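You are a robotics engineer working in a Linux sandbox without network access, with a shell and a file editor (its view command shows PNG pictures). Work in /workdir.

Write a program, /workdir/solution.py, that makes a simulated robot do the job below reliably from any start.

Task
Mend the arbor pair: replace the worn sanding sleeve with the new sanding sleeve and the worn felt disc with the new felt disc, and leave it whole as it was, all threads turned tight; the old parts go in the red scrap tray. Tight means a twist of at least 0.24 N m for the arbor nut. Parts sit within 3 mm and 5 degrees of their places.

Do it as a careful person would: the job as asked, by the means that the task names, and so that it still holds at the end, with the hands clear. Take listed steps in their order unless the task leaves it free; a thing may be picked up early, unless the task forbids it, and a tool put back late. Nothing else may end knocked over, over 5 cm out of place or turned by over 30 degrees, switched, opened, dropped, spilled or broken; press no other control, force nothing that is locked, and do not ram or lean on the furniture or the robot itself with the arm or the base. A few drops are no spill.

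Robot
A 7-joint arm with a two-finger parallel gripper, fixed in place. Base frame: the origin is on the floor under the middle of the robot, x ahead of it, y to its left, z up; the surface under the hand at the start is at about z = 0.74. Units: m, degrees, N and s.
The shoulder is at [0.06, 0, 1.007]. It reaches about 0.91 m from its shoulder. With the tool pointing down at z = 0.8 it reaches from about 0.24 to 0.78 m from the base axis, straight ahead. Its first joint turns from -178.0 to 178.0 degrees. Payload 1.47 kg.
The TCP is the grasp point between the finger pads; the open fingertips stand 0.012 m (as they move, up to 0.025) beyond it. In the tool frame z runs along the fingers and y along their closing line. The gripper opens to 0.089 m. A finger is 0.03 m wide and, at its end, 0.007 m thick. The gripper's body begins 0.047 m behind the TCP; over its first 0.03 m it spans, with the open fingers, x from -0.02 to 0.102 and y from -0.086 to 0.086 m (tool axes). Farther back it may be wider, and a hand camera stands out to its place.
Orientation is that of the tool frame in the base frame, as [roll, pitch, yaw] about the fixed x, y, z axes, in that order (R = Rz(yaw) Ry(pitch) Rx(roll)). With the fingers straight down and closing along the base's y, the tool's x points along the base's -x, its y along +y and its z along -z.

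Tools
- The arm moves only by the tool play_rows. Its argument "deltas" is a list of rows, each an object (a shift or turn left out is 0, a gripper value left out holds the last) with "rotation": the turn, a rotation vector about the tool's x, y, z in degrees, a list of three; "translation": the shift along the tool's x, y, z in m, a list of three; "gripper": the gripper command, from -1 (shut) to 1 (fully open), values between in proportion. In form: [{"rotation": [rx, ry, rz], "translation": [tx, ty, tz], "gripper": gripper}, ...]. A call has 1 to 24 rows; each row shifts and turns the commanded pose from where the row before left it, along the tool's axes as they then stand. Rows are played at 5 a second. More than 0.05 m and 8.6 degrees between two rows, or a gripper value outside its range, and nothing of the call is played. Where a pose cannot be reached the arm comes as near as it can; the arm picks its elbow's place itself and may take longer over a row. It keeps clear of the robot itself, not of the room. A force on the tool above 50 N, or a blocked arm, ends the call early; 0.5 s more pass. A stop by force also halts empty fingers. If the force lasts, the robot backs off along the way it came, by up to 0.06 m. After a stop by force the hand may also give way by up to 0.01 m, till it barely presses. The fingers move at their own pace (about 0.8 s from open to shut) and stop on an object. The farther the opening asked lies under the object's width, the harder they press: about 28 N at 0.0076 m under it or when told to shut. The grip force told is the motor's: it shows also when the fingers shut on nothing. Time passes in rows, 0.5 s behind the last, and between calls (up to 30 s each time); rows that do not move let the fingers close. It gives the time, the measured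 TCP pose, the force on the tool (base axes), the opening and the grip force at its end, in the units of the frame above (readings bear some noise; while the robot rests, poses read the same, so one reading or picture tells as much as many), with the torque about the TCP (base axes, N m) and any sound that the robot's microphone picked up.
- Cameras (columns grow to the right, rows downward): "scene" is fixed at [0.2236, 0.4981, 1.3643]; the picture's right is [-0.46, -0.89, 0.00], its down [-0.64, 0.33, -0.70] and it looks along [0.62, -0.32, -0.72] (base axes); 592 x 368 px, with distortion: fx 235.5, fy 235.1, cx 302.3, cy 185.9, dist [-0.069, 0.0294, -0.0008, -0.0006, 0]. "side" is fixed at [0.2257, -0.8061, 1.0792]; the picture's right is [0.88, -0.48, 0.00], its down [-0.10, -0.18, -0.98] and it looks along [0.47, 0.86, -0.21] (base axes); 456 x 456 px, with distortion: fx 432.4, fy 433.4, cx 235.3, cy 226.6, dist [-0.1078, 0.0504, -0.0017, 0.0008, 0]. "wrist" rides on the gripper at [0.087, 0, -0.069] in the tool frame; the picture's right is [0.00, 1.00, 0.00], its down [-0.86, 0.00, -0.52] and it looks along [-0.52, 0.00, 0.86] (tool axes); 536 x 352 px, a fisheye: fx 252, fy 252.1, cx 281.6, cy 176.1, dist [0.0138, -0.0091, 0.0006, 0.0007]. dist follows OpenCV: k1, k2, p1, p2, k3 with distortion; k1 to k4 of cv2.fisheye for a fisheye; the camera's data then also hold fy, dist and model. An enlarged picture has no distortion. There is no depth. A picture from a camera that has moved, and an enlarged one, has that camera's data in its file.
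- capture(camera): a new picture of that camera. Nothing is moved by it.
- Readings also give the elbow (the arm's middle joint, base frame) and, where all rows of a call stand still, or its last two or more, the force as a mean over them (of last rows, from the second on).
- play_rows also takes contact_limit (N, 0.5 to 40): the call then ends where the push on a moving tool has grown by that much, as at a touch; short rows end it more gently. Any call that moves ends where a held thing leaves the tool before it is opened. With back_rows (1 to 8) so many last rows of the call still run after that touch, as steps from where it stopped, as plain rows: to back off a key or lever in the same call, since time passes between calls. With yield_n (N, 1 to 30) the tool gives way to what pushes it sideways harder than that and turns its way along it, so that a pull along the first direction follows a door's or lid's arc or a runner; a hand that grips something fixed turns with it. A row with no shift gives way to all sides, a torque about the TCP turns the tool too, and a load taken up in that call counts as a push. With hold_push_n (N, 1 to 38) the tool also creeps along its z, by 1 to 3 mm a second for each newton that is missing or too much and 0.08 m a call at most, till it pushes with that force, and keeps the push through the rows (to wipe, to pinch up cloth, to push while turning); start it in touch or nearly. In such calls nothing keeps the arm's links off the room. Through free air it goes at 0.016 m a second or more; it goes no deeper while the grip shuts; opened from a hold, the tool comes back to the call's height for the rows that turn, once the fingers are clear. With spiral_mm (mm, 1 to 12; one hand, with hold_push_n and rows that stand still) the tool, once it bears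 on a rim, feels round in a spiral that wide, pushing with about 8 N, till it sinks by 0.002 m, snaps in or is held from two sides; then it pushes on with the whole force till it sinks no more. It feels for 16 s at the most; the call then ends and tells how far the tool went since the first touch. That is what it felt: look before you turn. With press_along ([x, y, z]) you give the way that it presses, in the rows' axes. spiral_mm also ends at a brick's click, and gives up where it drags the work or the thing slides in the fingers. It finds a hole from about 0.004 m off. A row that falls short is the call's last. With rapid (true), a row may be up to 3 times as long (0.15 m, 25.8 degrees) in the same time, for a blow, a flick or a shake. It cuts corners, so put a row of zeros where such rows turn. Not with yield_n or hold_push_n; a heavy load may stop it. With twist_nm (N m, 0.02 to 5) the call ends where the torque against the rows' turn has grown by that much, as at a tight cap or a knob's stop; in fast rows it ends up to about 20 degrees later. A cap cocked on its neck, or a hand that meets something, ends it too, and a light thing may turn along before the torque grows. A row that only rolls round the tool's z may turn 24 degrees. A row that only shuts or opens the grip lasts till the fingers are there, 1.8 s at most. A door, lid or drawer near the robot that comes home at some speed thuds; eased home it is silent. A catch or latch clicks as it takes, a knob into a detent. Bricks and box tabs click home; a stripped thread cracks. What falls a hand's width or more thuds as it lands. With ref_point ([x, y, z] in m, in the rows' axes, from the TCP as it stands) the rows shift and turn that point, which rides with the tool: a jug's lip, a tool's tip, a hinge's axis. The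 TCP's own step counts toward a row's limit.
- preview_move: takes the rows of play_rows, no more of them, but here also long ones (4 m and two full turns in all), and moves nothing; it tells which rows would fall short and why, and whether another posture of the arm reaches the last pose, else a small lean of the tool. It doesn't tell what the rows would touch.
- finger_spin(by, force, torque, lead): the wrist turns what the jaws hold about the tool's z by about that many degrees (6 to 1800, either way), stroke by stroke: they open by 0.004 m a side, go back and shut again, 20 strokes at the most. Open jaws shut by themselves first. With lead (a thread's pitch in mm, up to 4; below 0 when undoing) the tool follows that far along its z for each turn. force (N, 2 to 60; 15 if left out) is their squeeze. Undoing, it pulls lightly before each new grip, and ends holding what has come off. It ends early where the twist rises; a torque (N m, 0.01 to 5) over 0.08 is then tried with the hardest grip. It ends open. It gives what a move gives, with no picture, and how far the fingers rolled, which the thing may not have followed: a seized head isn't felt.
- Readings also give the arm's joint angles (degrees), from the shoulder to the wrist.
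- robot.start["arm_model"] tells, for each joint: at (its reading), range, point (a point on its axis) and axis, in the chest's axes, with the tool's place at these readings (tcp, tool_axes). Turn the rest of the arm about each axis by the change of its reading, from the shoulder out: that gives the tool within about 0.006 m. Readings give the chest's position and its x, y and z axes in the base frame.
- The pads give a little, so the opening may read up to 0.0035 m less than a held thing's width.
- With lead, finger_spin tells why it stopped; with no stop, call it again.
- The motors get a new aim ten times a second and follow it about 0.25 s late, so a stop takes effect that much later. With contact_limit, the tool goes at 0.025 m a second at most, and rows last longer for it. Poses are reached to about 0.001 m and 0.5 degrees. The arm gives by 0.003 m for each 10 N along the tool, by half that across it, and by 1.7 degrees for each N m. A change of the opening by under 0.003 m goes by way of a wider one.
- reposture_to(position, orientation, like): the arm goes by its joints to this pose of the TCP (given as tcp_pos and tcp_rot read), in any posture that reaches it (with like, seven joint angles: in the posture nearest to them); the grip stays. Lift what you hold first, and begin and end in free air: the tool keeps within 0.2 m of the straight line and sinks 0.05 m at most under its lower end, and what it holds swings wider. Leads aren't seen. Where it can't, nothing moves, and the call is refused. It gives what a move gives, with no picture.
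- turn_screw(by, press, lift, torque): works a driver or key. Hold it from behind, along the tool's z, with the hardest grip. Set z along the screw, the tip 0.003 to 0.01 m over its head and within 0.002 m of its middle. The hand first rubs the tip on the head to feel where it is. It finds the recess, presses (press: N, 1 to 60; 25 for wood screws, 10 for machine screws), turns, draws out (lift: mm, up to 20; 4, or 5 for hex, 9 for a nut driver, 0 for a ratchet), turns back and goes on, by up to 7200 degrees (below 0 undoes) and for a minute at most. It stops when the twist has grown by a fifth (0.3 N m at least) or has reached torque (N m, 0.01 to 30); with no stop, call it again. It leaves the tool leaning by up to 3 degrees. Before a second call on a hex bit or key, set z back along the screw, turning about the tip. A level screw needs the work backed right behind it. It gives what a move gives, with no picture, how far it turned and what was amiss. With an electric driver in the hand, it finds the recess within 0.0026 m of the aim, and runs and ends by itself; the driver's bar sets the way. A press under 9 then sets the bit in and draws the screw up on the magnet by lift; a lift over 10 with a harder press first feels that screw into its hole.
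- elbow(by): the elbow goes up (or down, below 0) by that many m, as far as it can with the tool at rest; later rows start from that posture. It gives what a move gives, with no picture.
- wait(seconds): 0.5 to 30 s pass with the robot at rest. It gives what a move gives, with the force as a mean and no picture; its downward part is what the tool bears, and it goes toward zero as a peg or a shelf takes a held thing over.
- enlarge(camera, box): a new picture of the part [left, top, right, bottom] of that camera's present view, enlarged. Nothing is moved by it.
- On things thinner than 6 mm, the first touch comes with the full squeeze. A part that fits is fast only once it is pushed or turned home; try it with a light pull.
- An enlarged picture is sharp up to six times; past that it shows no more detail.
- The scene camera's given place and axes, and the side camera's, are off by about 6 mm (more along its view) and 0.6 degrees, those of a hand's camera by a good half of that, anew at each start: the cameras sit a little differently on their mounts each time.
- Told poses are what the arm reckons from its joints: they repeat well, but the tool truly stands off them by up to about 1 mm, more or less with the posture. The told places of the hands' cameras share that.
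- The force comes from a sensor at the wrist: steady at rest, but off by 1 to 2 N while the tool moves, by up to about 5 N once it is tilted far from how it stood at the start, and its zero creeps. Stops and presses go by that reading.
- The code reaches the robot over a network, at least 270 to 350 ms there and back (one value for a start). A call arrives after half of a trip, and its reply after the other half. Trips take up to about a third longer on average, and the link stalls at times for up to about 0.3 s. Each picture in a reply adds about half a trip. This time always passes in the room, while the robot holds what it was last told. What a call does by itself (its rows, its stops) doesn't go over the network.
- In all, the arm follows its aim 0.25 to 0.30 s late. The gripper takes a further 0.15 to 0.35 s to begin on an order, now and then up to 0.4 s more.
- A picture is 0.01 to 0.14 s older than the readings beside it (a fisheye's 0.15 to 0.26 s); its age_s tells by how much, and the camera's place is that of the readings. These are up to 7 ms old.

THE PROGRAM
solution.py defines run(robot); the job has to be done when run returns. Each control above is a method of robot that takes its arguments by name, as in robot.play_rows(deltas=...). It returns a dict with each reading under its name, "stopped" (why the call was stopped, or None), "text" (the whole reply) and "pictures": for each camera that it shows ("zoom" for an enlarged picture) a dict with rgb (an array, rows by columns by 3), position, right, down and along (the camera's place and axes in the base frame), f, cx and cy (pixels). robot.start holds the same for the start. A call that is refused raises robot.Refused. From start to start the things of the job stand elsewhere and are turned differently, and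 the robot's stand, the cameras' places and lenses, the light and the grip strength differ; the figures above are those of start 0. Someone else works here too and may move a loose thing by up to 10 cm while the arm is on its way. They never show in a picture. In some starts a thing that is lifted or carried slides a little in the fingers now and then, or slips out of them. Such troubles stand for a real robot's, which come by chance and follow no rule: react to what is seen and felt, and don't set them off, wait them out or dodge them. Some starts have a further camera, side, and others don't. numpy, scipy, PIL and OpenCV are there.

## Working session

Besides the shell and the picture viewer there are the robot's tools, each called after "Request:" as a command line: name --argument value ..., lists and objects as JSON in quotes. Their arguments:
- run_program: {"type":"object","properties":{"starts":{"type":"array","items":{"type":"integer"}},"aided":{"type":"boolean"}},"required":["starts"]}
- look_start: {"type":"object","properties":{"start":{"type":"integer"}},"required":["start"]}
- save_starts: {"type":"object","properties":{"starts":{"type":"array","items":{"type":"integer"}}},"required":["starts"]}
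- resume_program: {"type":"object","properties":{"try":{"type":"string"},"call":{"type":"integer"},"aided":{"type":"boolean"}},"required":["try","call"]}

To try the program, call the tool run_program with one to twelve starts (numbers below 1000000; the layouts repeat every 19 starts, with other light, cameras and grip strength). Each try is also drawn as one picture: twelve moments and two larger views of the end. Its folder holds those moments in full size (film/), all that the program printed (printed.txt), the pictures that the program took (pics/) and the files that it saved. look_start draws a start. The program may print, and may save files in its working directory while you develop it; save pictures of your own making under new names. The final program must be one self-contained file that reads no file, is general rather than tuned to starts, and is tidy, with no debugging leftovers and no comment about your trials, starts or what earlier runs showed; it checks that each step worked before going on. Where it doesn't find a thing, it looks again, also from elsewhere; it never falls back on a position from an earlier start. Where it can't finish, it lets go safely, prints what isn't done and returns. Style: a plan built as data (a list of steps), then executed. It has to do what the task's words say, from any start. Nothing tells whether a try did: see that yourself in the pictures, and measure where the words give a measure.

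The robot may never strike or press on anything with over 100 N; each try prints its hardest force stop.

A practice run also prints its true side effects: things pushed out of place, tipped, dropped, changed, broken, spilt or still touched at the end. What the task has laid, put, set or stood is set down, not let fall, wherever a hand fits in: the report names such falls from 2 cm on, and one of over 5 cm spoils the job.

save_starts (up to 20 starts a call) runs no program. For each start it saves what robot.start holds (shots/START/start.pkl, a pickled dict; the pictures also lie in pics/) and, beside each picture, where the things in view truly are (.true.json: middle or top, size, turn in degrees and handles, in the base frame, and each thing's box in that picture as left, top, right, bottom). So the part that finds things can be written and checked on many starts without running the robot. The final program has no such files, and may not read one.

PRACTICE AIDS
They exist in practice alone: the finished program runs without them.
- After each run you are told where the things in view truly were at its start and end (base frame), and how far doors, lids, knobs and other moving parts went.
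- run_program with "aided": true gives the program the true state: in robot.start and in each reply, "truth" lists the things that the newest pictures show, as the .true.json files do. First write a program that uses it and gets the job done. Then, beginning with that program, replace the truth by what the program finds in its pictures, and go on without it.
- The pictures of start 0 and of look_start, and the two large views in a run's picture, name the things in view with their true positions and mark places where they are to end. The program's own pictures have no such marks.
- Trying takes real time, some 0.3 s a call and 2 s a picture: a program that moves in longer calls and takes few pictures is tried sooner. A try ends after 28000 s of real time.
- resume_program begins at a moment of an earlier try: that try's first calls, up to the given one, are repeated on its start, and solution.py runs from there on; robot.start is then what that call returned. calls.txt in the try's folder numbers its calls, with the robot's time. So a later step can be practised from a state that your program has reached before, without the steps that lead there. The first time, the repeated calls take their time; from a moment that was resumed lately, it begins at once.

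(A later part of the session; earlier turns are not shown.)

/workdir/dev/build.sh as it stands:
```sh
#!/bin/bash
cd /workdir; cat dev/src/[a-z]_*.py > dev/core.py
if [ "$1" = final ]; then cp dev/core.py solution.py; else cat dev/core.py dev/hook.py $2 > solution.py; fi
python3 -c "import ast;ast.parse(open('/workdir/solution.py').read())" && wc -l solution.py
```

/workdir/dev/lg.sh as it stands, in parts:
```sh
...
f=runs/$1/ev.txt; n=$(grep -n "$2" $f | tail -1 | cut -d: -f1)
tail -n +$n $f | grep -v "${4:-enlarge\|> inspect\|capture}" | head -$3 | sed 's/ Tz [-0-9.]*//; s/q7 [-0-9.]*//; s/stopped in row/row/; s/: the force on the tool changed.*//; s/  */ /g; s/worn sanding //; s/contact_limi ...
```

Request:
run_program --starts '[190,191,192,193,194,195,196,197,198,199,200,201]'

```text
start 190: the program ran to its end; ended at 1203 s after 541 calls; force stops 0; side effects: none; picture: runs/021_start190/film.png
truly, at the start (base frame, m): new sanding sleeve middle [0.598, 0.095, 0.759], turned -89.0 degrees; new felt disc middle [0.779, 0.243, 0.748], turned 67.0 degrees; waxed felt disc middle [0.71, -0.06, 0.804], turned -90.0 degrees; flange middle [0.71, 0.08, 0.81], turned -90.0 degrees; brass spacer middle [0.71, 0.08, 0.82], turned -90.0 degrees; flange middle [0.71, -0.06, 0.816], turned -90.0 degrees; brass spacer middle [0.71, -0.06, 0.79], turned -90.0 degrees; arbor nut middle [0.71, 0.08, 0.833], turned -90.0 degrees; arbor nut middle [0.71, -0.06, 0.827], turned -90.0 degrees; worn sanding sleeve middle [0.71, 0.08, 0.787], turned -90.0 degrees; worn felt disc middle [0.71, -0.06, 0.776], turned -90.0 degrees; arbor scrap top [0.693, -0.288, 0.744], turned -98.0 degrees
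truly, at the end (base frame, m): new sanding sleeve middle [0.71, 0.08, 0.787], turned -100.0 degrees; new felt disc middle [0.711, -0.06, 0.776], turned -21.0 degrees; waxed felt disc middle [0.71, -0.061, 0.804], turned -91.0 degrees; flange middle [0.71, 0.08, 0.81], turned -91.0 degrees; brass spacer middle [0.711, 0.08, 0.82], turned -102.0 degrees; flange middle [0.711, -0.06, 0.816], turned -90.0 degrees; brass spacer middle [0.711, -0.06, 0.79], turned -90.0 degrees; arbor nut middle [0.71, 0.08, 0.833], turned -106.0 degrees; arbor nut middle [0.71, -0.06, 0.827], turned -59.0 degrees; worn sanding sleeve middle [0.7, -0.242, 0.763], turned -110.0 degrees; worn felt disc middle [0.689, -0.314, 0.752], turned -56.0 degrees; arbor scrap top [0.693, -0.288, 0.744], turned -98.0 degrees
The nut is tight, at 0.43 N m.
Taking it anew: the new felt disc does not sit straight in the fingers.
The nut is tight, at 0.44 N m.
Both arbors are mended and tight, and the old parts are in the scrap tray.

start 191: the program ran to its end; ended at 1210 s after 554 calls; force stops 0; side effects: none; picture: runs/021_start191/film.png
truly, at the start (base frame, m): new sanding sleeve middle [0.408, 0.263, 0.759], turned -8.0 degrees; new felt disc middle [0.63, 0.085, 0.748], turned 84.0 degrees; waxed felt disc middle [0.56, -0.16, 0.804], turned -90.0 degrees; flange middle [0.56, -0.02, 0.81], turned -90.0 degrees; brass spacer middle [0.56, -0.02, 0.82], turned -90.0 degrees; flange middle [0.56, -0.16, 0.816], turned -90.0 degrees; brass spacer middle [0.56, -0.16, 0.79], turned -90.0 degrees; arbor nut middle [0.56, -0.02, 0.833], turned -90.0 degrees; arbor nut middle [0.56, -0.16, 0.827], turned -90.0 degrees; worn sanding sleeve middle [0.56, -0.02, 0.787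], turned -90.0 degrees; worn felt disc middle [0.56, -0.16, 0.776], turned -90.0 degrees; arbor scrap top [0.468, -0.33, 0.744], turned -67.0 degrees
truly, at the end (base frame, m): new sanding sleeve middle [0.56, -0.02, 0.787], turned -46.0 degrees; new felt disc middle [0.56, -0.16, 0.776], turned -26.0 degrees; waxed felt disc middle [0.561, -0.16, 0.804], turned -90.0 degrees; flange middle [0.56, -0.02, 0.81], turned -94.0 degrees; brass spacer middle [0.56, -0.02, 0.82], turned -94.0 degrees; flange middle [0.561, -0.16, 0.816], turned -100.0 degrees; brass spacer middle [0.561, -0.16, 0.79], turned -90.0 degrees; arbor nut middle [0.56, -0.02, 0.833], turned -100.0 degrees; arbor nut middle [0.56, -0.16, 0.827], turned -50.0 degrees; worn sanding sleeve middle [0.486, -0.372, 0.763], turned -71.0 degrees; worn felt disc middle [0.458, -0.304, 0.752], turned -107.0 degrees; arbor scrap top [0.468, -0.33, 0.744], turned -67.0 degrees; red scrap tray middle [0.468, -0.33, 0.76], turned -67.0 degrees
Taking it anew: the fingers did not close round the arbor nut.
The nut is tight, at 0.47 N m.
The nut is tight, at 0.50 N m.
Both arbors are mended and tight, and the old parts are in the scrap tray.

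start 192: the program ran to its end; ended at 1243 s after 563 calls; force stops 0; side effects: none; picture: runs/021_start192/film.png
truly, at the start (base frame, m): new sanding sleeve middle [0.759, 0.349, 0.759], turned 169.0 degrees; new felt disc middle [0.519, 0.036, 0.748], turned -5.0 degrees; waxed felt disc middle [0.71, -0.11, 0.804], turned -90.0 degrees; flange middle [0.71, 0.03, 0.81], turned -90.0 degrees; brass spacer middle [0.71, 0.03, 0.82], turned -90.0 degrees; flange middle [0.71, -0.11, 0.816], turned -90.0 degrees; brass spacer middle [0.71, -0.11, 0.79], turned -90.0 degrees; arbor nut middle [0.71, 0.03, 0.833], turned -90.0 degrees; arbor nut middle [0.71, -0.11, 0.827], turned -90.0 degrees; worn sanding sleeve middle [0.71, 0.03, 0.787], turned -90.0 degrees; worn felt disc middle [0.71, -0.11, 0.776], turned -90.0 degrees; arbor scrap top [0.638, -0.267, 0.744], turned -115.0 degrees
truly, at the end (base frame, m): new sanding sleeve middle [0.71, 0.03, 0.787], turned 72.0 degrees; new felt disc middle [0.71, -0.109, 0.776], turned -10.0 degrees; waxed felt disc middle [0.71, -0.11, 0.804], turned -91.0 degrees; flange middle [0.711, 0.031, 0.81], turned -100.0 degrees; brass spacer middle [0.71, 0.03, 0.82], turned -91.0 degrees; flange middle [0.711, -0.11, 0.816], turned -90.0 degrees; brass spacer middle [0.71, -0.11, 0.79], turned -89.0 degrees; arbor nut middle [0.71, 0.03, 0.833], turned -101.0 degrees; arbor nut middle [0.71, -0.11, 0.827], turned -59.0 degrees; worn sanding sleeve middle [0.66, -0.222, 0.763], turned -110.0 degrees; worn felt disc middle [0.629, -0.289, 0.752], turned -157.0 degrees; arbor scrap top [0.638, -0.267, 0.744], turned -115.0 degrees
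Taking it anew: the new sanding sleeve does not sit straight in the fingers.
The nut is tight, at 0.44 N m.
The nut is tight, at 0.39 N m.
Both arbors are mended and tight, and the old parts are in the scrap tray.

start 193: the program ran to its end; ended at 1171 s after 552 calls; force stops 0; side effects: none; picture: runs/021_start193/film.png
truly, at the start (base frame, m): new sanding sleeve middle [0.474, -0.252, 0.759], turned 148.0 degrees; new felt disc middle [0.649, -0.44, 0.748], turned -102.0 degrees; waxed felt disc middle [0.424, -0.509, 0.804], turned -135.0 degrees; flange middle [0.523, -0.41, 0.81], turned -135.0 degrees; brass spacer middle [0.523, -0.41, 0.82], turned -135.0 degrees; flange middle [0.424, -0.509, 0.816], turned -135.0 degrees; arbor nut middle [0.523, -0.41, 0.833], turned -135.0 degrees; arbor nut middle [0.424, -0.509, 0.827], turned -135.0 degrees; worn sanding sleeve middle [0.523, -0.41, 0.787], turned -135.0 degrees; worn felt disc middle [0.424, -0.509, 0.776], turned -135.0 degrees; arbor scrap top [0.339, -0.669, 0.744], turned -118.0 degrees
truly, at the end (base frame, m): new sanding sleeve middle [0.524, -0.411, 0.787], turned 134.0 degrees; new felt disc middle [0.424, -0.51, 0.776], turned 180.0 degrees; waxed felt disc middle [0.424, -0.51, 0.804], turned -135.0 degrees; flange middle [0.523, -0.411, 0.81], turned -135.0 degrees; brass spacer middle [0.523, -0.411, 0.82], turned -137.0 degrees; flange middle [0.425, -0.51, 0.816], turned -135.0 degrees; arbor nut middle [0.523, -0.41, 0.833], turned -145.0 degrees; arbor nut middle [0.424, -0.509, 0.827], turned -108.0 degrees; worn sanding sleeve middle [0.363, -0.63, 0.763], turned -135.0 degrees; worn felt disc middle [0.334, -0.682, 0.752], turned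 -98.0 degrees; arbor scrap top [0.339, -0.669, 0.744], turned -118.0 degrees
The nut is tight, at 0.42 N m.
Taking it anew: the new felt disc does not sit straight in the fingers.
The nut is tight, at 0.43 N m.
Both arbors are mended and tight, and the old parts are in the scrap tray.

start 194: the program ran to its end; ended at 1262 s after 586 calls; force stops 0; side effects: none; picture: runs/021_start194/film.png
truly, at the start (base frame, m): new sanding sleeve middle [0.686, -0.426, 0.759], turned 177.0 degrees; new felt disc middle [0.587, -0.475, 0.748], turned 9.0 degrees; waxed felt disc middle [0.389, -0.545, 0.804], turned -135.0 degrees; flange middle [0.488, -0.446, 0.81], turned -135.0 degrees; brass spacer middle [0.488, -0.446, 0.82], turned -135.0 degrees; flange middle [0.389, -0.545, 0.816], turned -135.0 degrees; brass spacer middle [0.389, -0.545, 0.79], turned -135.0 degrees; arbor nut middle [0.488, -0.446, 0.833], turned -135.0 degrees; arbor nut middle [0.389, -0.545, 0.827], turned -135.0 degrees; worn sanding sleeve middle [0.488, -0.446, 0.787], turned -135.0 degrees; worn felt disc middle [0.389, -0.545, 0.776], turned -135.0 degrees; arbor scrap top [0.275, -0.669, 0.744], turned -119.0 degrees
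truly, at the end (base frame, m): new sanding sleeve middle [0.488, -0.446, 0.787], turned 95.0 degrees; new felt disc middle [0.389, -0.544, 0.776], turned -95.0 degrees; waxed felt disc middle [0.389, -0.544, 0.804], turned -132.0 degrees; flange middle [0.488, -0.446, 0.81], turned -137.0 degrees; brass spacer middle [0.488, -0.446, 0.82], turned -136.0 degrees; flange middle [0.389, -0.545, 0.816], turned -136.0 degrees; brass spacer middle [0.389, -0.545, 0.79], turned -134.0 degrees; arbor nut middle [0.488, -0.446, 0.833], turned -135.0 degrees; arbor nut middle [0.389, -0.545, 0.827], turned -101.0 degrees; worn sanding sleeve middle [0.3, -0.631, 0.763], turned -119.0 degrees; worn felt disc middle [0.269, -0.682, 0.752], turned -103.0 degrees; arbor scrap top [0.275, -0.67, 0.744], turned -119.0 degrees
Looking for it: the brass spacer slipped out of the fingers.
Taking it anew: the new sanding sleeve does not sit straight in the fingers.
The nut is tight, at 0.39 N m.
Taking it anew: the fingers did not close round the brass spacer.
Looking for it: the waxed felt disc slipped out of the fingers.
The nut is tight, at 0.50 N m.
Both arbors are mended and tight, and the old parts are in the scrap tray.

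start 195: the program ran to its end; ended at 1282 s after 603 calls; force stops 0; side effects: none; picture: runs/021_start195/film.png
truly, at the start (base frame, m): new sanding sleeve middle [0.447, 0.009, 0.759], turned -61.0 degrees; new felt disc middle [0.525, 0.282, 0.748], turned -93.0 degrees; waxed felt disc middle [0.56, -0.06, 0.804], turned -90.0 degrees; flange middle [0.56, 0.08, 0.81], turned -90.0 degrees; brass spacer middle [0.56, 0.08, 0.82], turned -90.0 degrees; flange middle [0.56, -0.06, 0.816], turned -90.0 degrees; brass spacer middle [0.56, -0.06, 0.79], turned -90.0 degrees; arbor nut middle [0.56, 0.08, 0.833], turned -90.0 degrees; arbor nut middle [0.56, -0.06, 0.827], turned -90.0 degrees; worn sanding sleeve middle [0.56, 0.08, 0.787], turned -90.0 degrees; worn felt disc middle [0.56, -0.06, 0.776], turned -90.0 degrees; arbor scrap top [0.463, -0.25, 0.744], turned -82.0 degrees
truly, at the end (base frame, m): new sanding sleeve middle [0.561, 0.08, 0.787], turned -39.0 degrees; new felt disc middle [0.56, -0.059, 0.776], turned -124.0 degrees; waxed felt disc middle [0.561, -0.06, 0.804], turned -79.0 degrees; flange middle [0.561, 0.08, 0.81], turned -93.0 degrees; brass spacer middle [0.561, 0.08, 0.82], turned -93.0 degrees; flange middle [0.561, -0.06, 0.816], turned -32.0 degrees; brass spacer middle [0.561, -0.06, 0.79], turned -90.0 degrees; arbor nut middle [0.56, 0.08, 0.833], turned -114.0 degrees; arbor nut middle [0.56, -0.06, 0.827], turned -116.0 degrees; worn sanding sleeve middle [0.46, -0.205, 0.763], turned -97.0 degrees; worn felt disc middle [0.469, -0.278, 0.752], turned -124.0 degrees; arbor scrap top [0.463, -0.25, 0.744], turned -82.0 degrees; leaflet middle [0.755, 0.024, 0.873], turned -91.0 degrees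; red scrap tray middle [0.463, -0.25, 0.76], turned -82.0 degrees
Looking for it: the new sanding sleeve slipped out of the fingers.
The nut is tight, at 0.51 N m.
Looking for it: the arbor nut slipped out of the fingers.
The nut is tight, at 0.41 N m.
Both arbors are mended and tight, and the old parts are in the scrap tray.

start 196: the program ran to its end; ended at 1166 s after 549 calls; force stops 0; side effects: none; picture: runs/021_start196/film.png
truly, at the start (base frame, m): new sanding sleeve middle [0.602, 0.21, 0.759], turned 13.0 degrees; new felt disc middle [0.743, 0.37, 0.748], turned -65.0 degrees; waxed felt disc middle [0.56, -0.06, 0.804], turned -90.0 degrees; flange middle [0.56, 0.08, 0.81], turned -90.0 degrees; brass spacer middle [0.56, 0.08, 0.82], turned -90.0 degrees; flange middle [0.56, -0.06, 0.816], turned -90.0 degrees; brass spacer middle [0.56, -0.06, 0.79], turned -90.0 degrees; arbor nut middle [0.56, 0.08, 0.833], turned -90.0 degrees; arbor nut middle [0.56, -0.06, 0.827], turned -90.0 degrees; worn sanding sleeve middle [0.56, 0.08, 0.787], turned -90.0 degrees; worn felt disc middle [0.56, -0.06, 0.776], turned -90.0 degrees; arbor scrap top [0.516, -0.251, 0.744], turned -89.0 degrees
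truly, at the end (base frame, m): new sanding sleeve middle [0.56, 0.08, 0.787], turned 11.0 degrees; new felt disc middle [0.559, -0.06, 0.776], turned -173.0 degrees; waxed felt disc middle [0.56, -0.059, 0.804], turned -91.0 degrees; flange middle [0.56, 0.08, 0.81], turned -80.0 degrees; brass spacer middle [0.56, 0.08, 0.82], turned -90.0 degrees; flange middle [0.56, -0.06, 0.816], turned -90.0 degrees; brass spacer middle [0.56, -0.06, 0.79], turned -90.0 degrees; arbor nut middle [0.56, 0.08, 0.833], turned -106.0 degrees; arbor nut middle [0.56, -0.06, 0.827], turned -60.0 degrees; worn sanding sleeve middle [0.516, -0.297, 0.763], turned -103.0 degrees; worn felt disc middle [0.518, -0.22, 0.752], turned -135.0 degrees; arbor scrap top [0.516, -0.252, 0.744], turned -89.0 degrees; leaflet middle [0.761, -0.043, 0.873], turned -94.0 degrees; red scrap tray middle [0.516, -0.252, 0.76], turned -89.0 degrees
The nut is tight, at 0.50 N m.
Taking it anew: the new felt disc does not sit straight in the fingers.
The nut is tight, at 0.44 N m.
Both arbors are mended and tight, and the old parts are in the scrap tray.

start 197: the program ran to its end; ended at 1212 s after 553 calls; force stops 0; side effects: none; picture: runs/021_start197/film.png
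truly, at the start (base frame, m): new sanding sleeve middle [0.571, -0.432, 0.759], turned -81.0 degrees; new felt disc middle [0.362, -0.46, 0.748], turned 47.0 degrees; waxed felt disc middle [0.353, -0.58, 0.804], turned -135.0 degrees; flange middle [0.452, -0.481, 0.81], turned -135.0 degrees; brass spacer middle [0.452, -0.481, 0.82], turned -135.0 degrees; flange middle [0.353, -0.58, 0.816], turned -135.0 degrees; brass spacer middle [0.353, -0.58, 0.79], turned -135.0 degrees; arbor nut middle [0.452, -0.481, 0.833], turned -135.0 degrees; arbor nut middle [0.353, -0.58, 0.827], turned -135.0 degrees; worn sanding sleeve middle [0.452, -0.481, 0.787], turned -135.0 degrees; worn felt disc middle [0.353, -0.58, 0.776], turned -135.0 degrees; arbor scrap top [0.203, -0.68, 0.744], turned -127.0 degrees; red scrap tray middle [0.203, -0.68, 0.76], turned -127.0 degrees
truly, at the end (base frame, m): new sanding sleeve middle [0.453, -0.481, 0.787], turned -149.0 degrees; new felt disc middle [0.353, -0.58, 0.776], turned 119.0 degrees; waxed felt disc middle [0.353, -0.58, 0.804], turned -136.0 degrees; flange middle [0.452, -0.482, 0.81], turned -139.0 degrees; brass spacer middle [0.452, -0.481, 0.82], turned -140.0 degrees; flange middle [0.354, -0.58, 0.816], turned -135.0 degrees; brass spacer middle [0.353, -0.579, 0.79], turned -134.0 degrees; arbor nut middle [0.452, -0.481, 0.833], turned -139.0 degrees; arbor nut middle [0.353, -0.58, 0.827], turned -92.0 degrees; worn sanding sleeve middle [0.233, -0.645, 0.763], turned -125.0 degrees; worn felt disc middle [0.187, -0.702, 0.752], turned -129.0 degrees; arbor scrap top [0.203, -0.68, 0.744], turned -127.0 degrees
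The nut is tight, at 0.41 N m.
The nut is tight, at 0.39 N m.
Both arbors are mended and tight, and the old parts are in the scrap tray.

start 198: the program ran to its end; ended at 1194 s after 532 calls; force stops 0; side effects: none; picture: runs/021_start198/film.png
truly, at the start (base frame, m): new sanding sleeve middle [0.587, 0.33, 0.759], turned -112.0 degrees; new felt disc middle [0.607, 0.2, 0.748], turned 24.0 degrees; waxed felt disc middle [0.56, -0.06, 0.804], turned -90.0 degrees; flange middle [0.56, 0.08, 0.81], turned -90.0 degrees; brass spacer middle [0.56, 0.08, 0.82], turned -90.0 degrees; flange middle [0.56, -0.06, 0.816], turned -90.0 degrees; brass spacer middle [0.56, -0.06, 0.79], turned -90.0 degrees; arbor nut middle [0.56, 0.08, 0.833], turned -90.0 degrees; arbor nut middle [0.56, -0.06, 0.827], turned -90.0 degrees; worn sanding sleeve middle [0.56, 0.08, 0.787], turned -90.0 degrees; worn felt disc middle [0.56, -0.06, 0.776], turned -90.0 degrees; arbor scrap top [0.623, -0.21, 0.744], turned -120.0 degrees; red scrap tray middle [0.623, -0.21, 0.76], turned -120.0 degrees
truly, at the end (base frame, m): new sanding sleeve middle [0.56, 0.081, 0.787], turned -145.0 degrees; new felt disc middle [0.56, -0.06, 0.776], turned -46.0 degrees; waxed felt disc middle [0.56, -0.059, 0.804], turned -90.0 degrees; flange middle [0.561, 0.08, 0.81], turned -84.0 degrees; brass spacer middle [0.561, 0.08, 0.82], turned -94.0 degrees; flange middle [0.56, -0.06, 0.816], turned -90.0 degrees; brass spacer middle [0.56, -0.06, 0.79], turned -89.0 degrees; arbor nut middle [0.56, 0.08, 0.833], turned -105.0 degrees; arbor nut middle [0.56, -0.06, 0.827], turned -59.0 degrees; worn sanding sleeve middle [0.606, -0.248, 0.763], turned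 -114.0 degrees; worn felt disc middle [0.646, -0.173, 0.752], turned -107.0 degrees; arbor scrap top [0.624, -0.21, 0.744], turned -120.0 degrees
The nut is tight, at 0.41 N m.
The nut is tight, at 0.40 N m.
Both arbors are mended and tight, and the old parts are in the scrap tray.

start 199: the program ran to its end; ended at 1169 s after 536 calls; force stops 0; side effects: none; picture: runs/021_start199/film.png
truly, at the start (base frame, m): new sanding sleeve middle [0.568, 0.247, 0.759], turned 141.0 degrees; new felt disc middle [0.447, 0.052, 0.748], turned -75.0 degrees; waxed felt disc middle [0.56, -0.06, 0.804], turned -90.0 degrees; flange middle [0.56, 0.08, 0.81], turned -90.0 degrees; brass spacer middle [0.56, 0.08, 0.82], turned -90.0 degrees; flange middle [0.56, -0.06, 0.816], turned -90.0 degrees; brass spacer middle [0.56, -0.06, 0.79], turned -90.0 degrees; arbor nut middle [0.56, 0.08, 0.833], turned -90.0 degrees; arbor nut middle [0.56, -0.06, 0.827], turned -90.0 degrees; worn sanding sleeve middle [0.56, 0.08, 0.787], turned -90.0 degrees; worn felt disc middle [0.56, -0.06, 0.776], turned -90.0 degrees; arbor scrap top [0.614, -0.225, 0.744], turned -83.0 degrees
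truly, at the end (base frame, m): new sanding sleeve middle [0.561, 0.08, 0.787], turned 114.0 degrees; new felt disc middle [0.56, -0.06, 0.776], turned -33.0 degrees; waxed felt disc middle [0.561, -0.059, 0.804], turned -90.0 degrees; flange middle [0.561, 0.081, 0.81], turned -92.0 degrees; brass spacer middle [0.56, 0.081, 0.82], turned -103.0 degrees; flange middle [0.561, -0.06, 0.816], turned -90.0 degrees; brass spacer middle [0.56, -0.059, 0.79], turned -90.0 degrees; arbor nut middle [0.56, 0.08, 0.833], turned 130.0 degrees; arbor nut middle [0.56, -0.06, 0.827], turned -61.0 degrees; worn sanding sleeve middle [0.621, -0.272, 0.763], turned -93.0 degrees; worn felt disc middle [0.614, -0.197, 0.752], turned -130.0 degrees; arbor scrap top [0.615, -0.226, 0.744], turned -83.0 degrees
The nut is tight, at 0.39 N m.
The nut is tight, at 0.42 N m.
Both arbors are mended and tight, and the old parts are in the scrap tray.

start 200: the program ran to its end; ended at 1215 s after 567 calls; force stops 0; side effects: none; picture: runs/021_start200/film.png
truly, at the start (base frame, m): new sanding sleeve middle [0.59, -0.303, 0.759], turned 171.0 degrees; new felt disc middle [0.574, -0.179, 0.748], turned -100.0 degrees; waxed felt disc middle [0.389, -0.474, 0.804], turned -135.0 degrees; flange middle [0.488, -0.375, 0.81], turned -135.0 degrees; brass spacer middle [0.488, -0.375, 0.82], turned -135.0 degrees; flange middle [0.389, -0.474, 0.816], turned -135.0 degrees; arbor nut middle [0.488, -0.375, 0.833], turned -135.0 degrees; arbor nut middle [0.389, -0.474, 0.827], turned -135.0 degrees; worn sanding sleeve middle [0.488, -0.375, 0.787], turned -135.0 degrees; worn felt disc middle [0.389, -0.474, 0.776], turned -135.0 degrees; arbor scrap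 top [0.21, -0.555, 0.744], turned -109.0 degrees; red scrap tray middle [0.21, -0.555, 0.76], turned -109.0 degrees
truly, at the end (base frame, m): new sanding sleeve middle [0.488, -0.375, 0.787], turned 115.0 degrees; new felt disc middle [0.388, -0.473, 0.776], turned -123.0 degrees; waxed felt disc middle [0.389, -0.474, 0.804], turned -142.0 degrees; flange middle [0.488, -0.375, 0.81], turned -127.0 degrees; brass spacer middle [0.488, -0.375, 0.82], turned -146.0 degrees; flange middle [0.388, -0.473, 0.816], turned -135.0 degrees; arbor nut middle [0.488, -0.375, 0.833], turned -145.0 degrees; arbor nut middle [0.389, -0.474, 0.827], turned -108.0 degrees; worn sanding sleeve middle [0.224, -0.515, 0.763], turned -122.0 degrees; worn felt disc middle [0.2, -0.585, 0.752], turned -147.0 degrees; arbor scrap top [0.21, -0.555, 0.744], turned -109.0 degrees
The nut is tight, at 0.40 N m.
Looking for it: the new felt disc slipped out of the fingers.
Looking for it: the brass spacer slipped out of the fingers.
The nut is tight, at 0.47 N m.
Both arbors are mended and tight, and the old parts are in the scrap tray.

start 201: the program ran to its end; ended at 1150 s after 558 calls; force stops 0; side effects: none; picture: runs/021_start201/film.png
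truly, at the start (base frame, m): new sanding sleeve middle [0.338, -0.357, 0.759], turned 50.0 degrees; new felt disc middle [0.586, -0.294, 0.748], turned 25.0 degrees; waxed felt disc middle [0.389, -0.474, 0.804], turned -135.0 degrees; flange middle [0.488, -0.375, 0.81], turned -135.0 degrees; brass spacer middle [0.488, -0.375, 0.82], turned -135.0 degrees; flange middle [0.389, -0.474, 0.816], turned -135.0 degrees; arbor nut middle [0.488, -0.375, 0.833], turned -135.0 degrees; arbor nut middle [0.389, -0.474, 0.827], turned -135.0 degrees; worn sanding sleeve middle [0.488, -0.375, 0.787], turned -135.0 degrees; worn felt disc middle [0.389, -0.474, 0.776], turned -135.0 degrees; arbor scrap top [0.251, -0.66, 0.744], turned -132.0 degrees; red scrap tray middle [0.251, -0.66, 0.76], turned -132.0 degrees
truly, at the end (base frame, m): new sanding sleeve middle [0.488, -0.375, 0.787], turned 57.0 degrees; new felt disc middle [0.39, -0.474, 0.776], turned -111.0 degrees; waxed felt disc middle [0.389, -0.474, 0.804], turned -136.0 degrees; flange middle [0.488, -0.376, 0.81], turned -136.0 degrees; brass spacer middle [0.488, -0.375, 0.82], turned -137.0 degrees; flange middle [0.389, -0.474, 0.816], turned -135.0 degrees; arbor nut middle [0.488, -0.375, 0.833], turned -145.0 degrees; arbor nut middle [0.389, -0.474, 0.827], turned -108.0 degrees; worn sanding sleeve middle [0.282, -0.627, 0.763], turned -140.0 degrees; worn felt disc middle [0.244, -0.673, 0.752], turned -145.0 degrees; arbor scrap top [0.251, -0.661, 0.744], turned -133.0 degrees
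The nut is tight, at 0.47 N m.
Looking for it: the brass spacer slipped out of the fingers.
The nut is tight, at 0.48 N m.
Both arbors are mended and tight, and the old parts are in the scrap tray.
```

```bash
cd /workdir; grep -h -o "SND.*" runs/021_*/ev.txt | sort | uniq -c; grep -ci "crack" runs/021_*/calls.txt | head -3; for r in 021_start191 021_start194; do n=$(grep -n "did not close" runs/$r/ev.txt | head -1 | cut -d: -f1); sed -n "$((n-12)),$((n+12))p" runs/$r/ev.txt | grep -v "enlarge\|> inspect" | sed 's/ Tz [-0-9.]*//; s/q7 [-0-9.]*//; s/  */ /g' | cut -d' ' -f2,4- | cut -c1-135; echo ---; done; python3 - <<'E'
import re,glob,numpy as np
for f in sorted(glob.glob('/workdir/runs/021_*/ev.txt')):
    L=open(f).read()
    F=[np.linalg.norm(eval(m)) for m in re.findall(r' F (\[.*?\])',L)]
    S=[max(eval(m)) for m in re.findall(r'INSPECT .*? True (\[.*?\])',L)]
    H=[max(eval(m)) for m in re.findall(r'INHAND .*? True (\[.*?\])',L)]
    print(f.split('/')[3],'Fmax',round(max(F),1),'inspect min',min(S),'inhand min',min(H),'false',len(re.findall(r'(?:INSPECT|INHAND) .*? False',L)),'searches',L.count('> search'),'short',L.count('SHORT'),'repo',L.count('. repo'))
E
```

```text
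runs/021_start190/calls.txt:0
runs/021_start191/calls.txt:0
runs/021_start192/calls.txt:0
191 CHOOSE [428.4 -22.6 813. ] turn 90 pitch 0.0 room 34.0
192 . play 7 [427.9 -22.6 813.1] [-180.0, -0.1, -93.3] F [0.0, -0.2, -1.4] w 0.05 0.1 
193 INSPECT arbor nut True [0.8, 0.57] [428.5 -22.9 747.5] slant 0.0
193 CHOOSE [428.5 -22.9 767.7] turn 90 pitch 0.0 room 16.5
193 > reach_round arbor nut 
194 . play 4 [428.6 -22.6 788.4] [-180.0, -0.1, -93.3] F [0.1, -0.1, -1.2] w 0.05 0.2 
195 . play 9 {'contact_limit': 6} [428.6 -22.7 767.3] [180.0, -0.1, -93.8] F [0.0, -0.1, -1.1] w 0.05 0.0 
196 . play 1 g-1.00 [428.7 -22.7 767.5] [180.0, -0.1, -93.8] F [0.0, 0.1, -1.1] w 0.0 22.1 
197 . play 1 g0.13 [428.7 -22.7 767.5] [180.0, -0.1, -93.8] F [0.0, -0.2, -1.2] w 0.0505 0.1 
198 . play 7 [428.8 -23.2 817.9] [180.0, -0.1, -93.8] F [0.0, -0.1, -1.0] w 0.0505 0.0 
198 EXC take Lost('the fingers did not close round the arbor nut')
198 CHOOSE [428.5 -22.9 767.7] turn 90 pitch 0.0 room 16.5
198 CHOOSE [428.5 -22.9 813. ] turn 90 pitch 0.0 room 34.0
199 . play 4 [428.8 -23.3 813. ] [180.0, -0.1, -93.8] F [-0.1, -0.2, -1.0] w 0.0505 0.1 
200 LOOK arbor nut [428.5 -22.9 747.5] [0.07, 0.06, 0.14, 0.08, 0.11, 0.08, 0.03, 0.16, 0.09, 0.12, 0.1, 0.13] -> [417. -36. 757.] 90 0
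200 INSPECT arbor nut False [0.07, 0.06, 0.14, 0.08, 0.11, 0.08, 0.03, 0.16, 0.09, 0.12, 0.1, 0.13] [428.5 -22.9 747.5] slant 0.0
200 > search arbor nut 
201 . play 1 g1.00 [428.9 -23.2 813.2] [180.0, -0.1, -93.8] F [-0.1, 0.0, -1.1] w 0.0883 0.1 
202 . play 7 [427.6 -34.5 960.5] [180.0, -0.1, -93.8] F [-0.1, 0.0, -1.4] w 0.0883 0.0 
203 . capture {}
---
430 CHOOSE [ 236.2 -370.3 813.2] turn 90 pitch 0.0 room 46.3
431 . play 9 [ 236.7 -369.9 813.4] [-179.9, -0.1, -154.4] F [-0.3, 0.5, 0.2] w 0.0456 0.0 
432 INSPECT brass spacer True [0.84] [ 236.2 -370.1 746.2] slant 0.0
432 CHOOSE [ 236.2 -370.1 766.7] turn 90 pitch 0.0 room 23.0
432 > reach_round brass spacer 
433 . play 4 [ 236. -369.9 785.9] [180.0, -0.1, -154.4] F [-0.1, 0.4, 0.3] w 0.0456 0.1 
434 . play 8 {'contact_limit': 6} [ 236.2 -370.4 766.7] [180.0, -0.1, -154.4] F [-0.2, 0.5, 0.2] w 0.0456 0.1 
435 . play 1 g-1.00 [ 236.2 -370.3 766.7] [180.0, -0.1, -154.4] F [-0.2, 0.5, 0.2] w 0.0 21.8 
436 . play 1 g0.04 [ 236.2 -370.3 766.7] [180.0, -0.1, -154.4] F [-0.1, 0.5, 0.4] w 0.0464 0.0 
437 . play 7 [ 236.3 -370.2 816.7] [180.0, -0.1, -154.4] F [-0.2, 0.3, 0.1] w 0.0464 0.1 
437 EXC take Lost('the fingers did not close round the brass spacer')
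437 CHOOSE [ 236.2 -370.1 766.7] turn 90 pitch 0.0 room 23.0
437 CHOOSE [ 236.2 -370.1 813.2] turn 90 pitch 0.0 room 46.1
438 . play 4 [ 236.4 -370. 813.2] [180.0, -0.1, -154.4] F [0.0, 0.5, 0.3] w 0.0464 0.1 
439 LOOK brass spacer [ 236.2 -370.1 746.2] [0.02, 0.03, 0.03, 0.02, 0.03, 0.03] -> [ 225.3 -366.8 746.2] 0 0.02
439 INSPECT brass spacer False [0.02, 0.03, 0.03, 0.02, 0.03, 0.03] [ 236.2 -370.1 746.2] slant 0.0
439 > search brass spacer 
440 . play 1 g1.00 [ 236.4 -370.1 813.3] [-180.0, -0.1, -154.8] F [0.0, 0.6, 0.2] w 0.0887 0.1 
441 . play 7 [ 224.3 -375.5 960.3] [-180.0, -0.1, -154.8] F [0.0, 0.5, 0.2] w 0.0887 0.0 
442 . capture {}
---
021_start190 Fmax 4.8 inspect min 0.68 inhand min 0.72 false 0 searches 0 short 0 repo 1
021_start191 Fmax 3.4 inspect min 0.66 inhand min 0.72 false 1 searches 1 short 0 repo 1
021_start192 Fmax 7.3 inspect min 0.68 inhand min 0.72 false 0 searches 0 short 0 repo 1
021_start193 Fmax 7.3 inspect min 0.66 inhand min 0.67 false 0 searches 0 short 0 repo 1
021_start194 Fmax 3.6 inspect min 0.66 inhand min 0.71 false 1 searches 3 short 0 repo 1
021_start195 Fmax 10.1 inspect min 0.66 inhand min 0.69 false 1 searches 3 short 0 repo 1
021_start196 Fmax 3.8 inspect min 0.66 inhand min 0.71 false 0 searches 0 short 0 repo 1
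021_start197 Fmax 6.1 inspect min 0.66 inhand min 0.68 false 0 searches 0 short 0 repo 1
021_start198 Fmax 10.6 inspect min 0.64 inhand min 0.74 false 0 searches 0 short 0 repo 1
021_start199 Fmax 3.7 inspect min 0.66 inhand min 0.7 false 0 searches 0 short 0 repo 1
021_start200 Fmax 5.0 inspect min 0.65 inhand min 0.68 false 1 searches 3 short 0 repo 1
021_start201 Fmax 8.9 inspect min 0.67 inhand min 0.69 false 0 searches 1 short 0 repo 1
```

View /workdir/runs/021_start195/film.png

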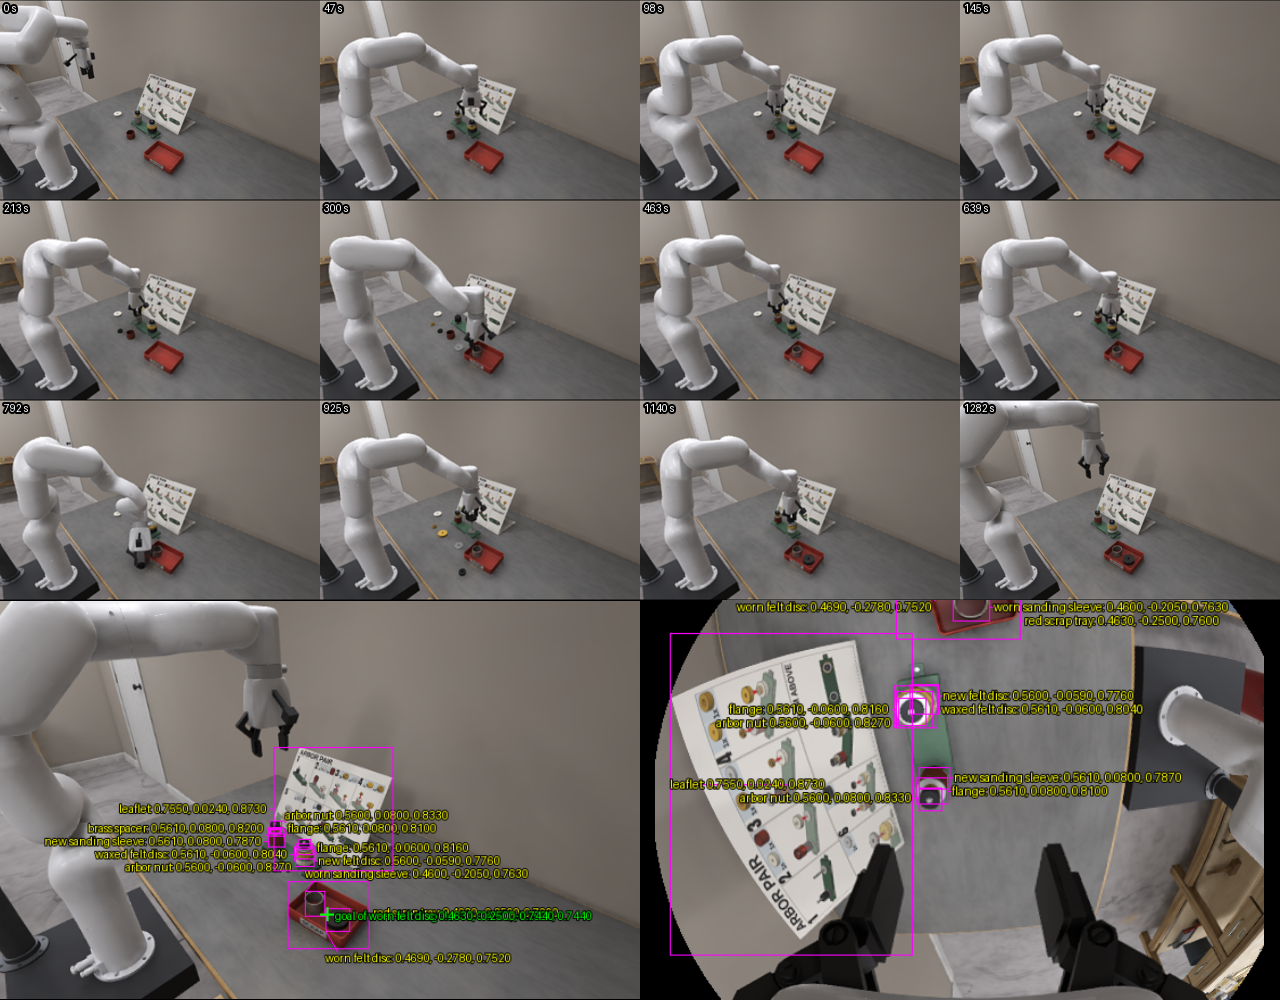

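```bash
cd /workdir && dev/build.sh final && wc -l solution.py && grep -n -i -E "ev\.txt|open\(|truth|hook|pickle|imread|imwrite|np\.load|start [0-9]|trial|debug" solution.py; python3 -c "import ast;ast.parse(open('solution.py').read());print('ok')"; sed -n 1,140p solution.py
```

```text
1545 solution.py
1545 solution.py
320:    trials = np.vstack([np.zeros(len(start)), 0.01 * np.eye(len(start))])
322:        points, tangents = contour_of(start + spread * (change + trials))
538:    trials = np.vstack([[*guess.xy, guess.yaw + turn] + grid(0.024, 0.003) for turn in (-6, -3, 0, 3, 6)])
539:    params = refine(view, contour, trials[contour_score(view, contour(trials), 0.002).argmax()], [0.005, 0.005, 3])
ok
"""Mend the arbor pair: swap the worn sanding sleeve and the worn felt disc for the new ones.

The hand camera surveys the bench and measures both arbors.  A plan (a list of steps) then strips
each arbor down to its worn part, lays that in the scrap tray and rebuilds the stack.  Every part
is looked at before it is gripped, in the hand, and after it is put down.
Units are metres, degrees and newtons, in the robot's base frame unless said otherwise.
"""
from collections import namedtuple

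import cv2
import numpy as np
from scipy.spatial.transform import Rotation

# ---------------------------------------------------------------------------------- the job

# hold: how far over the part's underside the fingertips grip it; squeeze: how far under its width
# they are told to go (a hard grip makes a sleeve too oval for its drum); collar: the height of its
# narrower foot.  A part with a collar has to be the right way up: its axis points away from the collar.
Shape = namedtuple("Shape", "radius height bore bevel hold squeeze collar", defaults=(0,))
NUT = Shape(0.017, 0.015, 0.0052, 0.0003, 0.003, 0.034, 0.003)
SPACER = Shape(0.015, 0.012, 0.0058, 0.0007, 0.0015, 0.03)
FLANGE = Shape(0.025, 0.008, 0.0058, 0.0007, 0.0015, 0.05)
SLEEVE = Shape(0.025, 0.038, 0.0222, 0.0007, 0.020, 0.0032)
DISC = Shape(0.029, 0.016, 0.0058, 0.0010, 0.006, 0.008)
COLLAR_RADIUS = 0.0122

# Each stack from the bottom up, as (name, shape, colour); the lowest part is the worn one.
STACKS = {
    "sand": [("worn sanding sleeve", SLEEVE, "dull"), ("flange", FLANGE, "pale"),
             ("brass spacer", SPACER, "brass"), ("arbor nut", NUT, "dark")],
    "buff": [("worn felt disc", DISC, "black"), ("brass spacer", SPACER, "brass"),
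             ("waxed felt disc", DISC, "yellow"), ("flange", FLANGE, "pale"),
             ("arbor nut", NUT, "dark")],
}
SPARES = {"sand": ("new sanding sleeve", SLEEVE, "red"), "buff": ("new felt disc", DISC, "pale")}

STACK_FOOT = 0.028          # underside of each stack, over the table
SHAFT_PROUD = 0.0016        # the shaft's tip stands this far out of a tight nut
ARBOR_SPACING = 0.14
THREAD_PITCH = 0.0015
TWIST_NEEDED = 0.24
PLATE_SIZE = (0.215, 0.068, 0.014)
LUGS_SIZE = (0.26, 0.025, 0.01)
TRAY_SIZE = (0.17, 0.12, 0.04)
TRAY_WALL = 0.003
TRAY_FLOOR = 0.004
LEAFLET_SIZE = (0.42, 0.193, 0.265)

# ---------------------------------------------------------------------------------- the robot

TABLE_GUESS = 0.74
SHOULDER = np.array([0.06, 0.0, 1.007])
MAX_OPENING = 0.0887
CAMERA_AT = np.array([0.087, 0.0, -0.069])
UP = np.array([0.0, 0.0, 1.0])
# The hand's turn is the way its camera looks, counted from the direction away from the shoulder.
TURN_RANGE = (20, 300)
STROKE = (50, 290)          # the turns between which the hand works a nut
SWEEP = (-80, -55, -30, -5, 20)     # azimuths from which the whole bench is seen
GOOD_FIT = 0.55             # the least score at which a part counts as seen in a close picture
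FAIR_FIT = 0.45             # enough where another look bears it out


class Lost(Exception):
    """Handling a part went amiss; it has to be looked at and taken anew."""


class Slipped(Lost):
    """The held part has left the fingers."""


class GiveUp(Exception):
    """The job cannot be carried on."""


class OutOfReach(GiveUp):
    """The arm has no pose for that place."""


class Part:
    """A ring-shaped part, with its pose as last seen and its seat on its arbor."""

    def __init__(self, name, shape, colour, seat):
        self.name, self.shape, self.colour, self.seat = name, shape, colour, seat
        self.centre, self.axis = None, UP
        self.balked = []        # the hand's yaws at which it could not get round the part

    def tilt(self, axes=None):
        """How far the part (or the part with such axes) is from standing the right way up."""
        axes = self.axis if axes is None else axes
        return np.where((axes[..., 2] < 0) & (self.shape.collar > 0), 180 - slant(axes), slant(axes))

    def either_way(self, axes):
        """These axes and, as a second set, the reversed ones if they make the part look different."""
        return [axes, -axes] if self.shape.collar else [axes]


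class Arbor:
    """A shaft with its parts; seats and tip are heights over the table."""

    def __init__(self, name):
        self.xy, self.parts, seat = None, {}, STACK_FOOT
        for part_name, shape, colour in STACKS[name]:
            self.parts[part_name] = self.nut = Part(part_name, shape, colour, seat)
            seat += shape.height
        self.worn = self.parts[STACKS[name][0][0]]
        self.spare = self.parts[SPARES[name][0]] = Part(*SPARES[name], STACK_FOOT)
        self.tip = seat + SHAFT_PROUD


def unit(v):
    return v / np.maximum(np.linalg.norm(v, axis=-1, keepdims=True), 1e-12)


def heading(degrees):
    return np.array([np.cos(np.radians(degrees)), np.sin(np.radians(degrees))])


def bearing(v):
    return float(np.degrees(np.arctan2(v[1], v[0])))


def azimuth(point):
    return bearing(np.asarray(point)[:2] - SHOULDER[:2])


def apart(a, b):
    """Horizontal distance."""
    return float(np.hypot(a[0] - b[0], a[1] - b[1]))


def at_height(xy, z):
    return np.array([xy[0], xy[1], z], float)


def slant(axes):
    """Angle between an axis and z."""
    return np.degrees(np.arccos(np.minimum(np.abs(axes[..., 2]), 1)))
```

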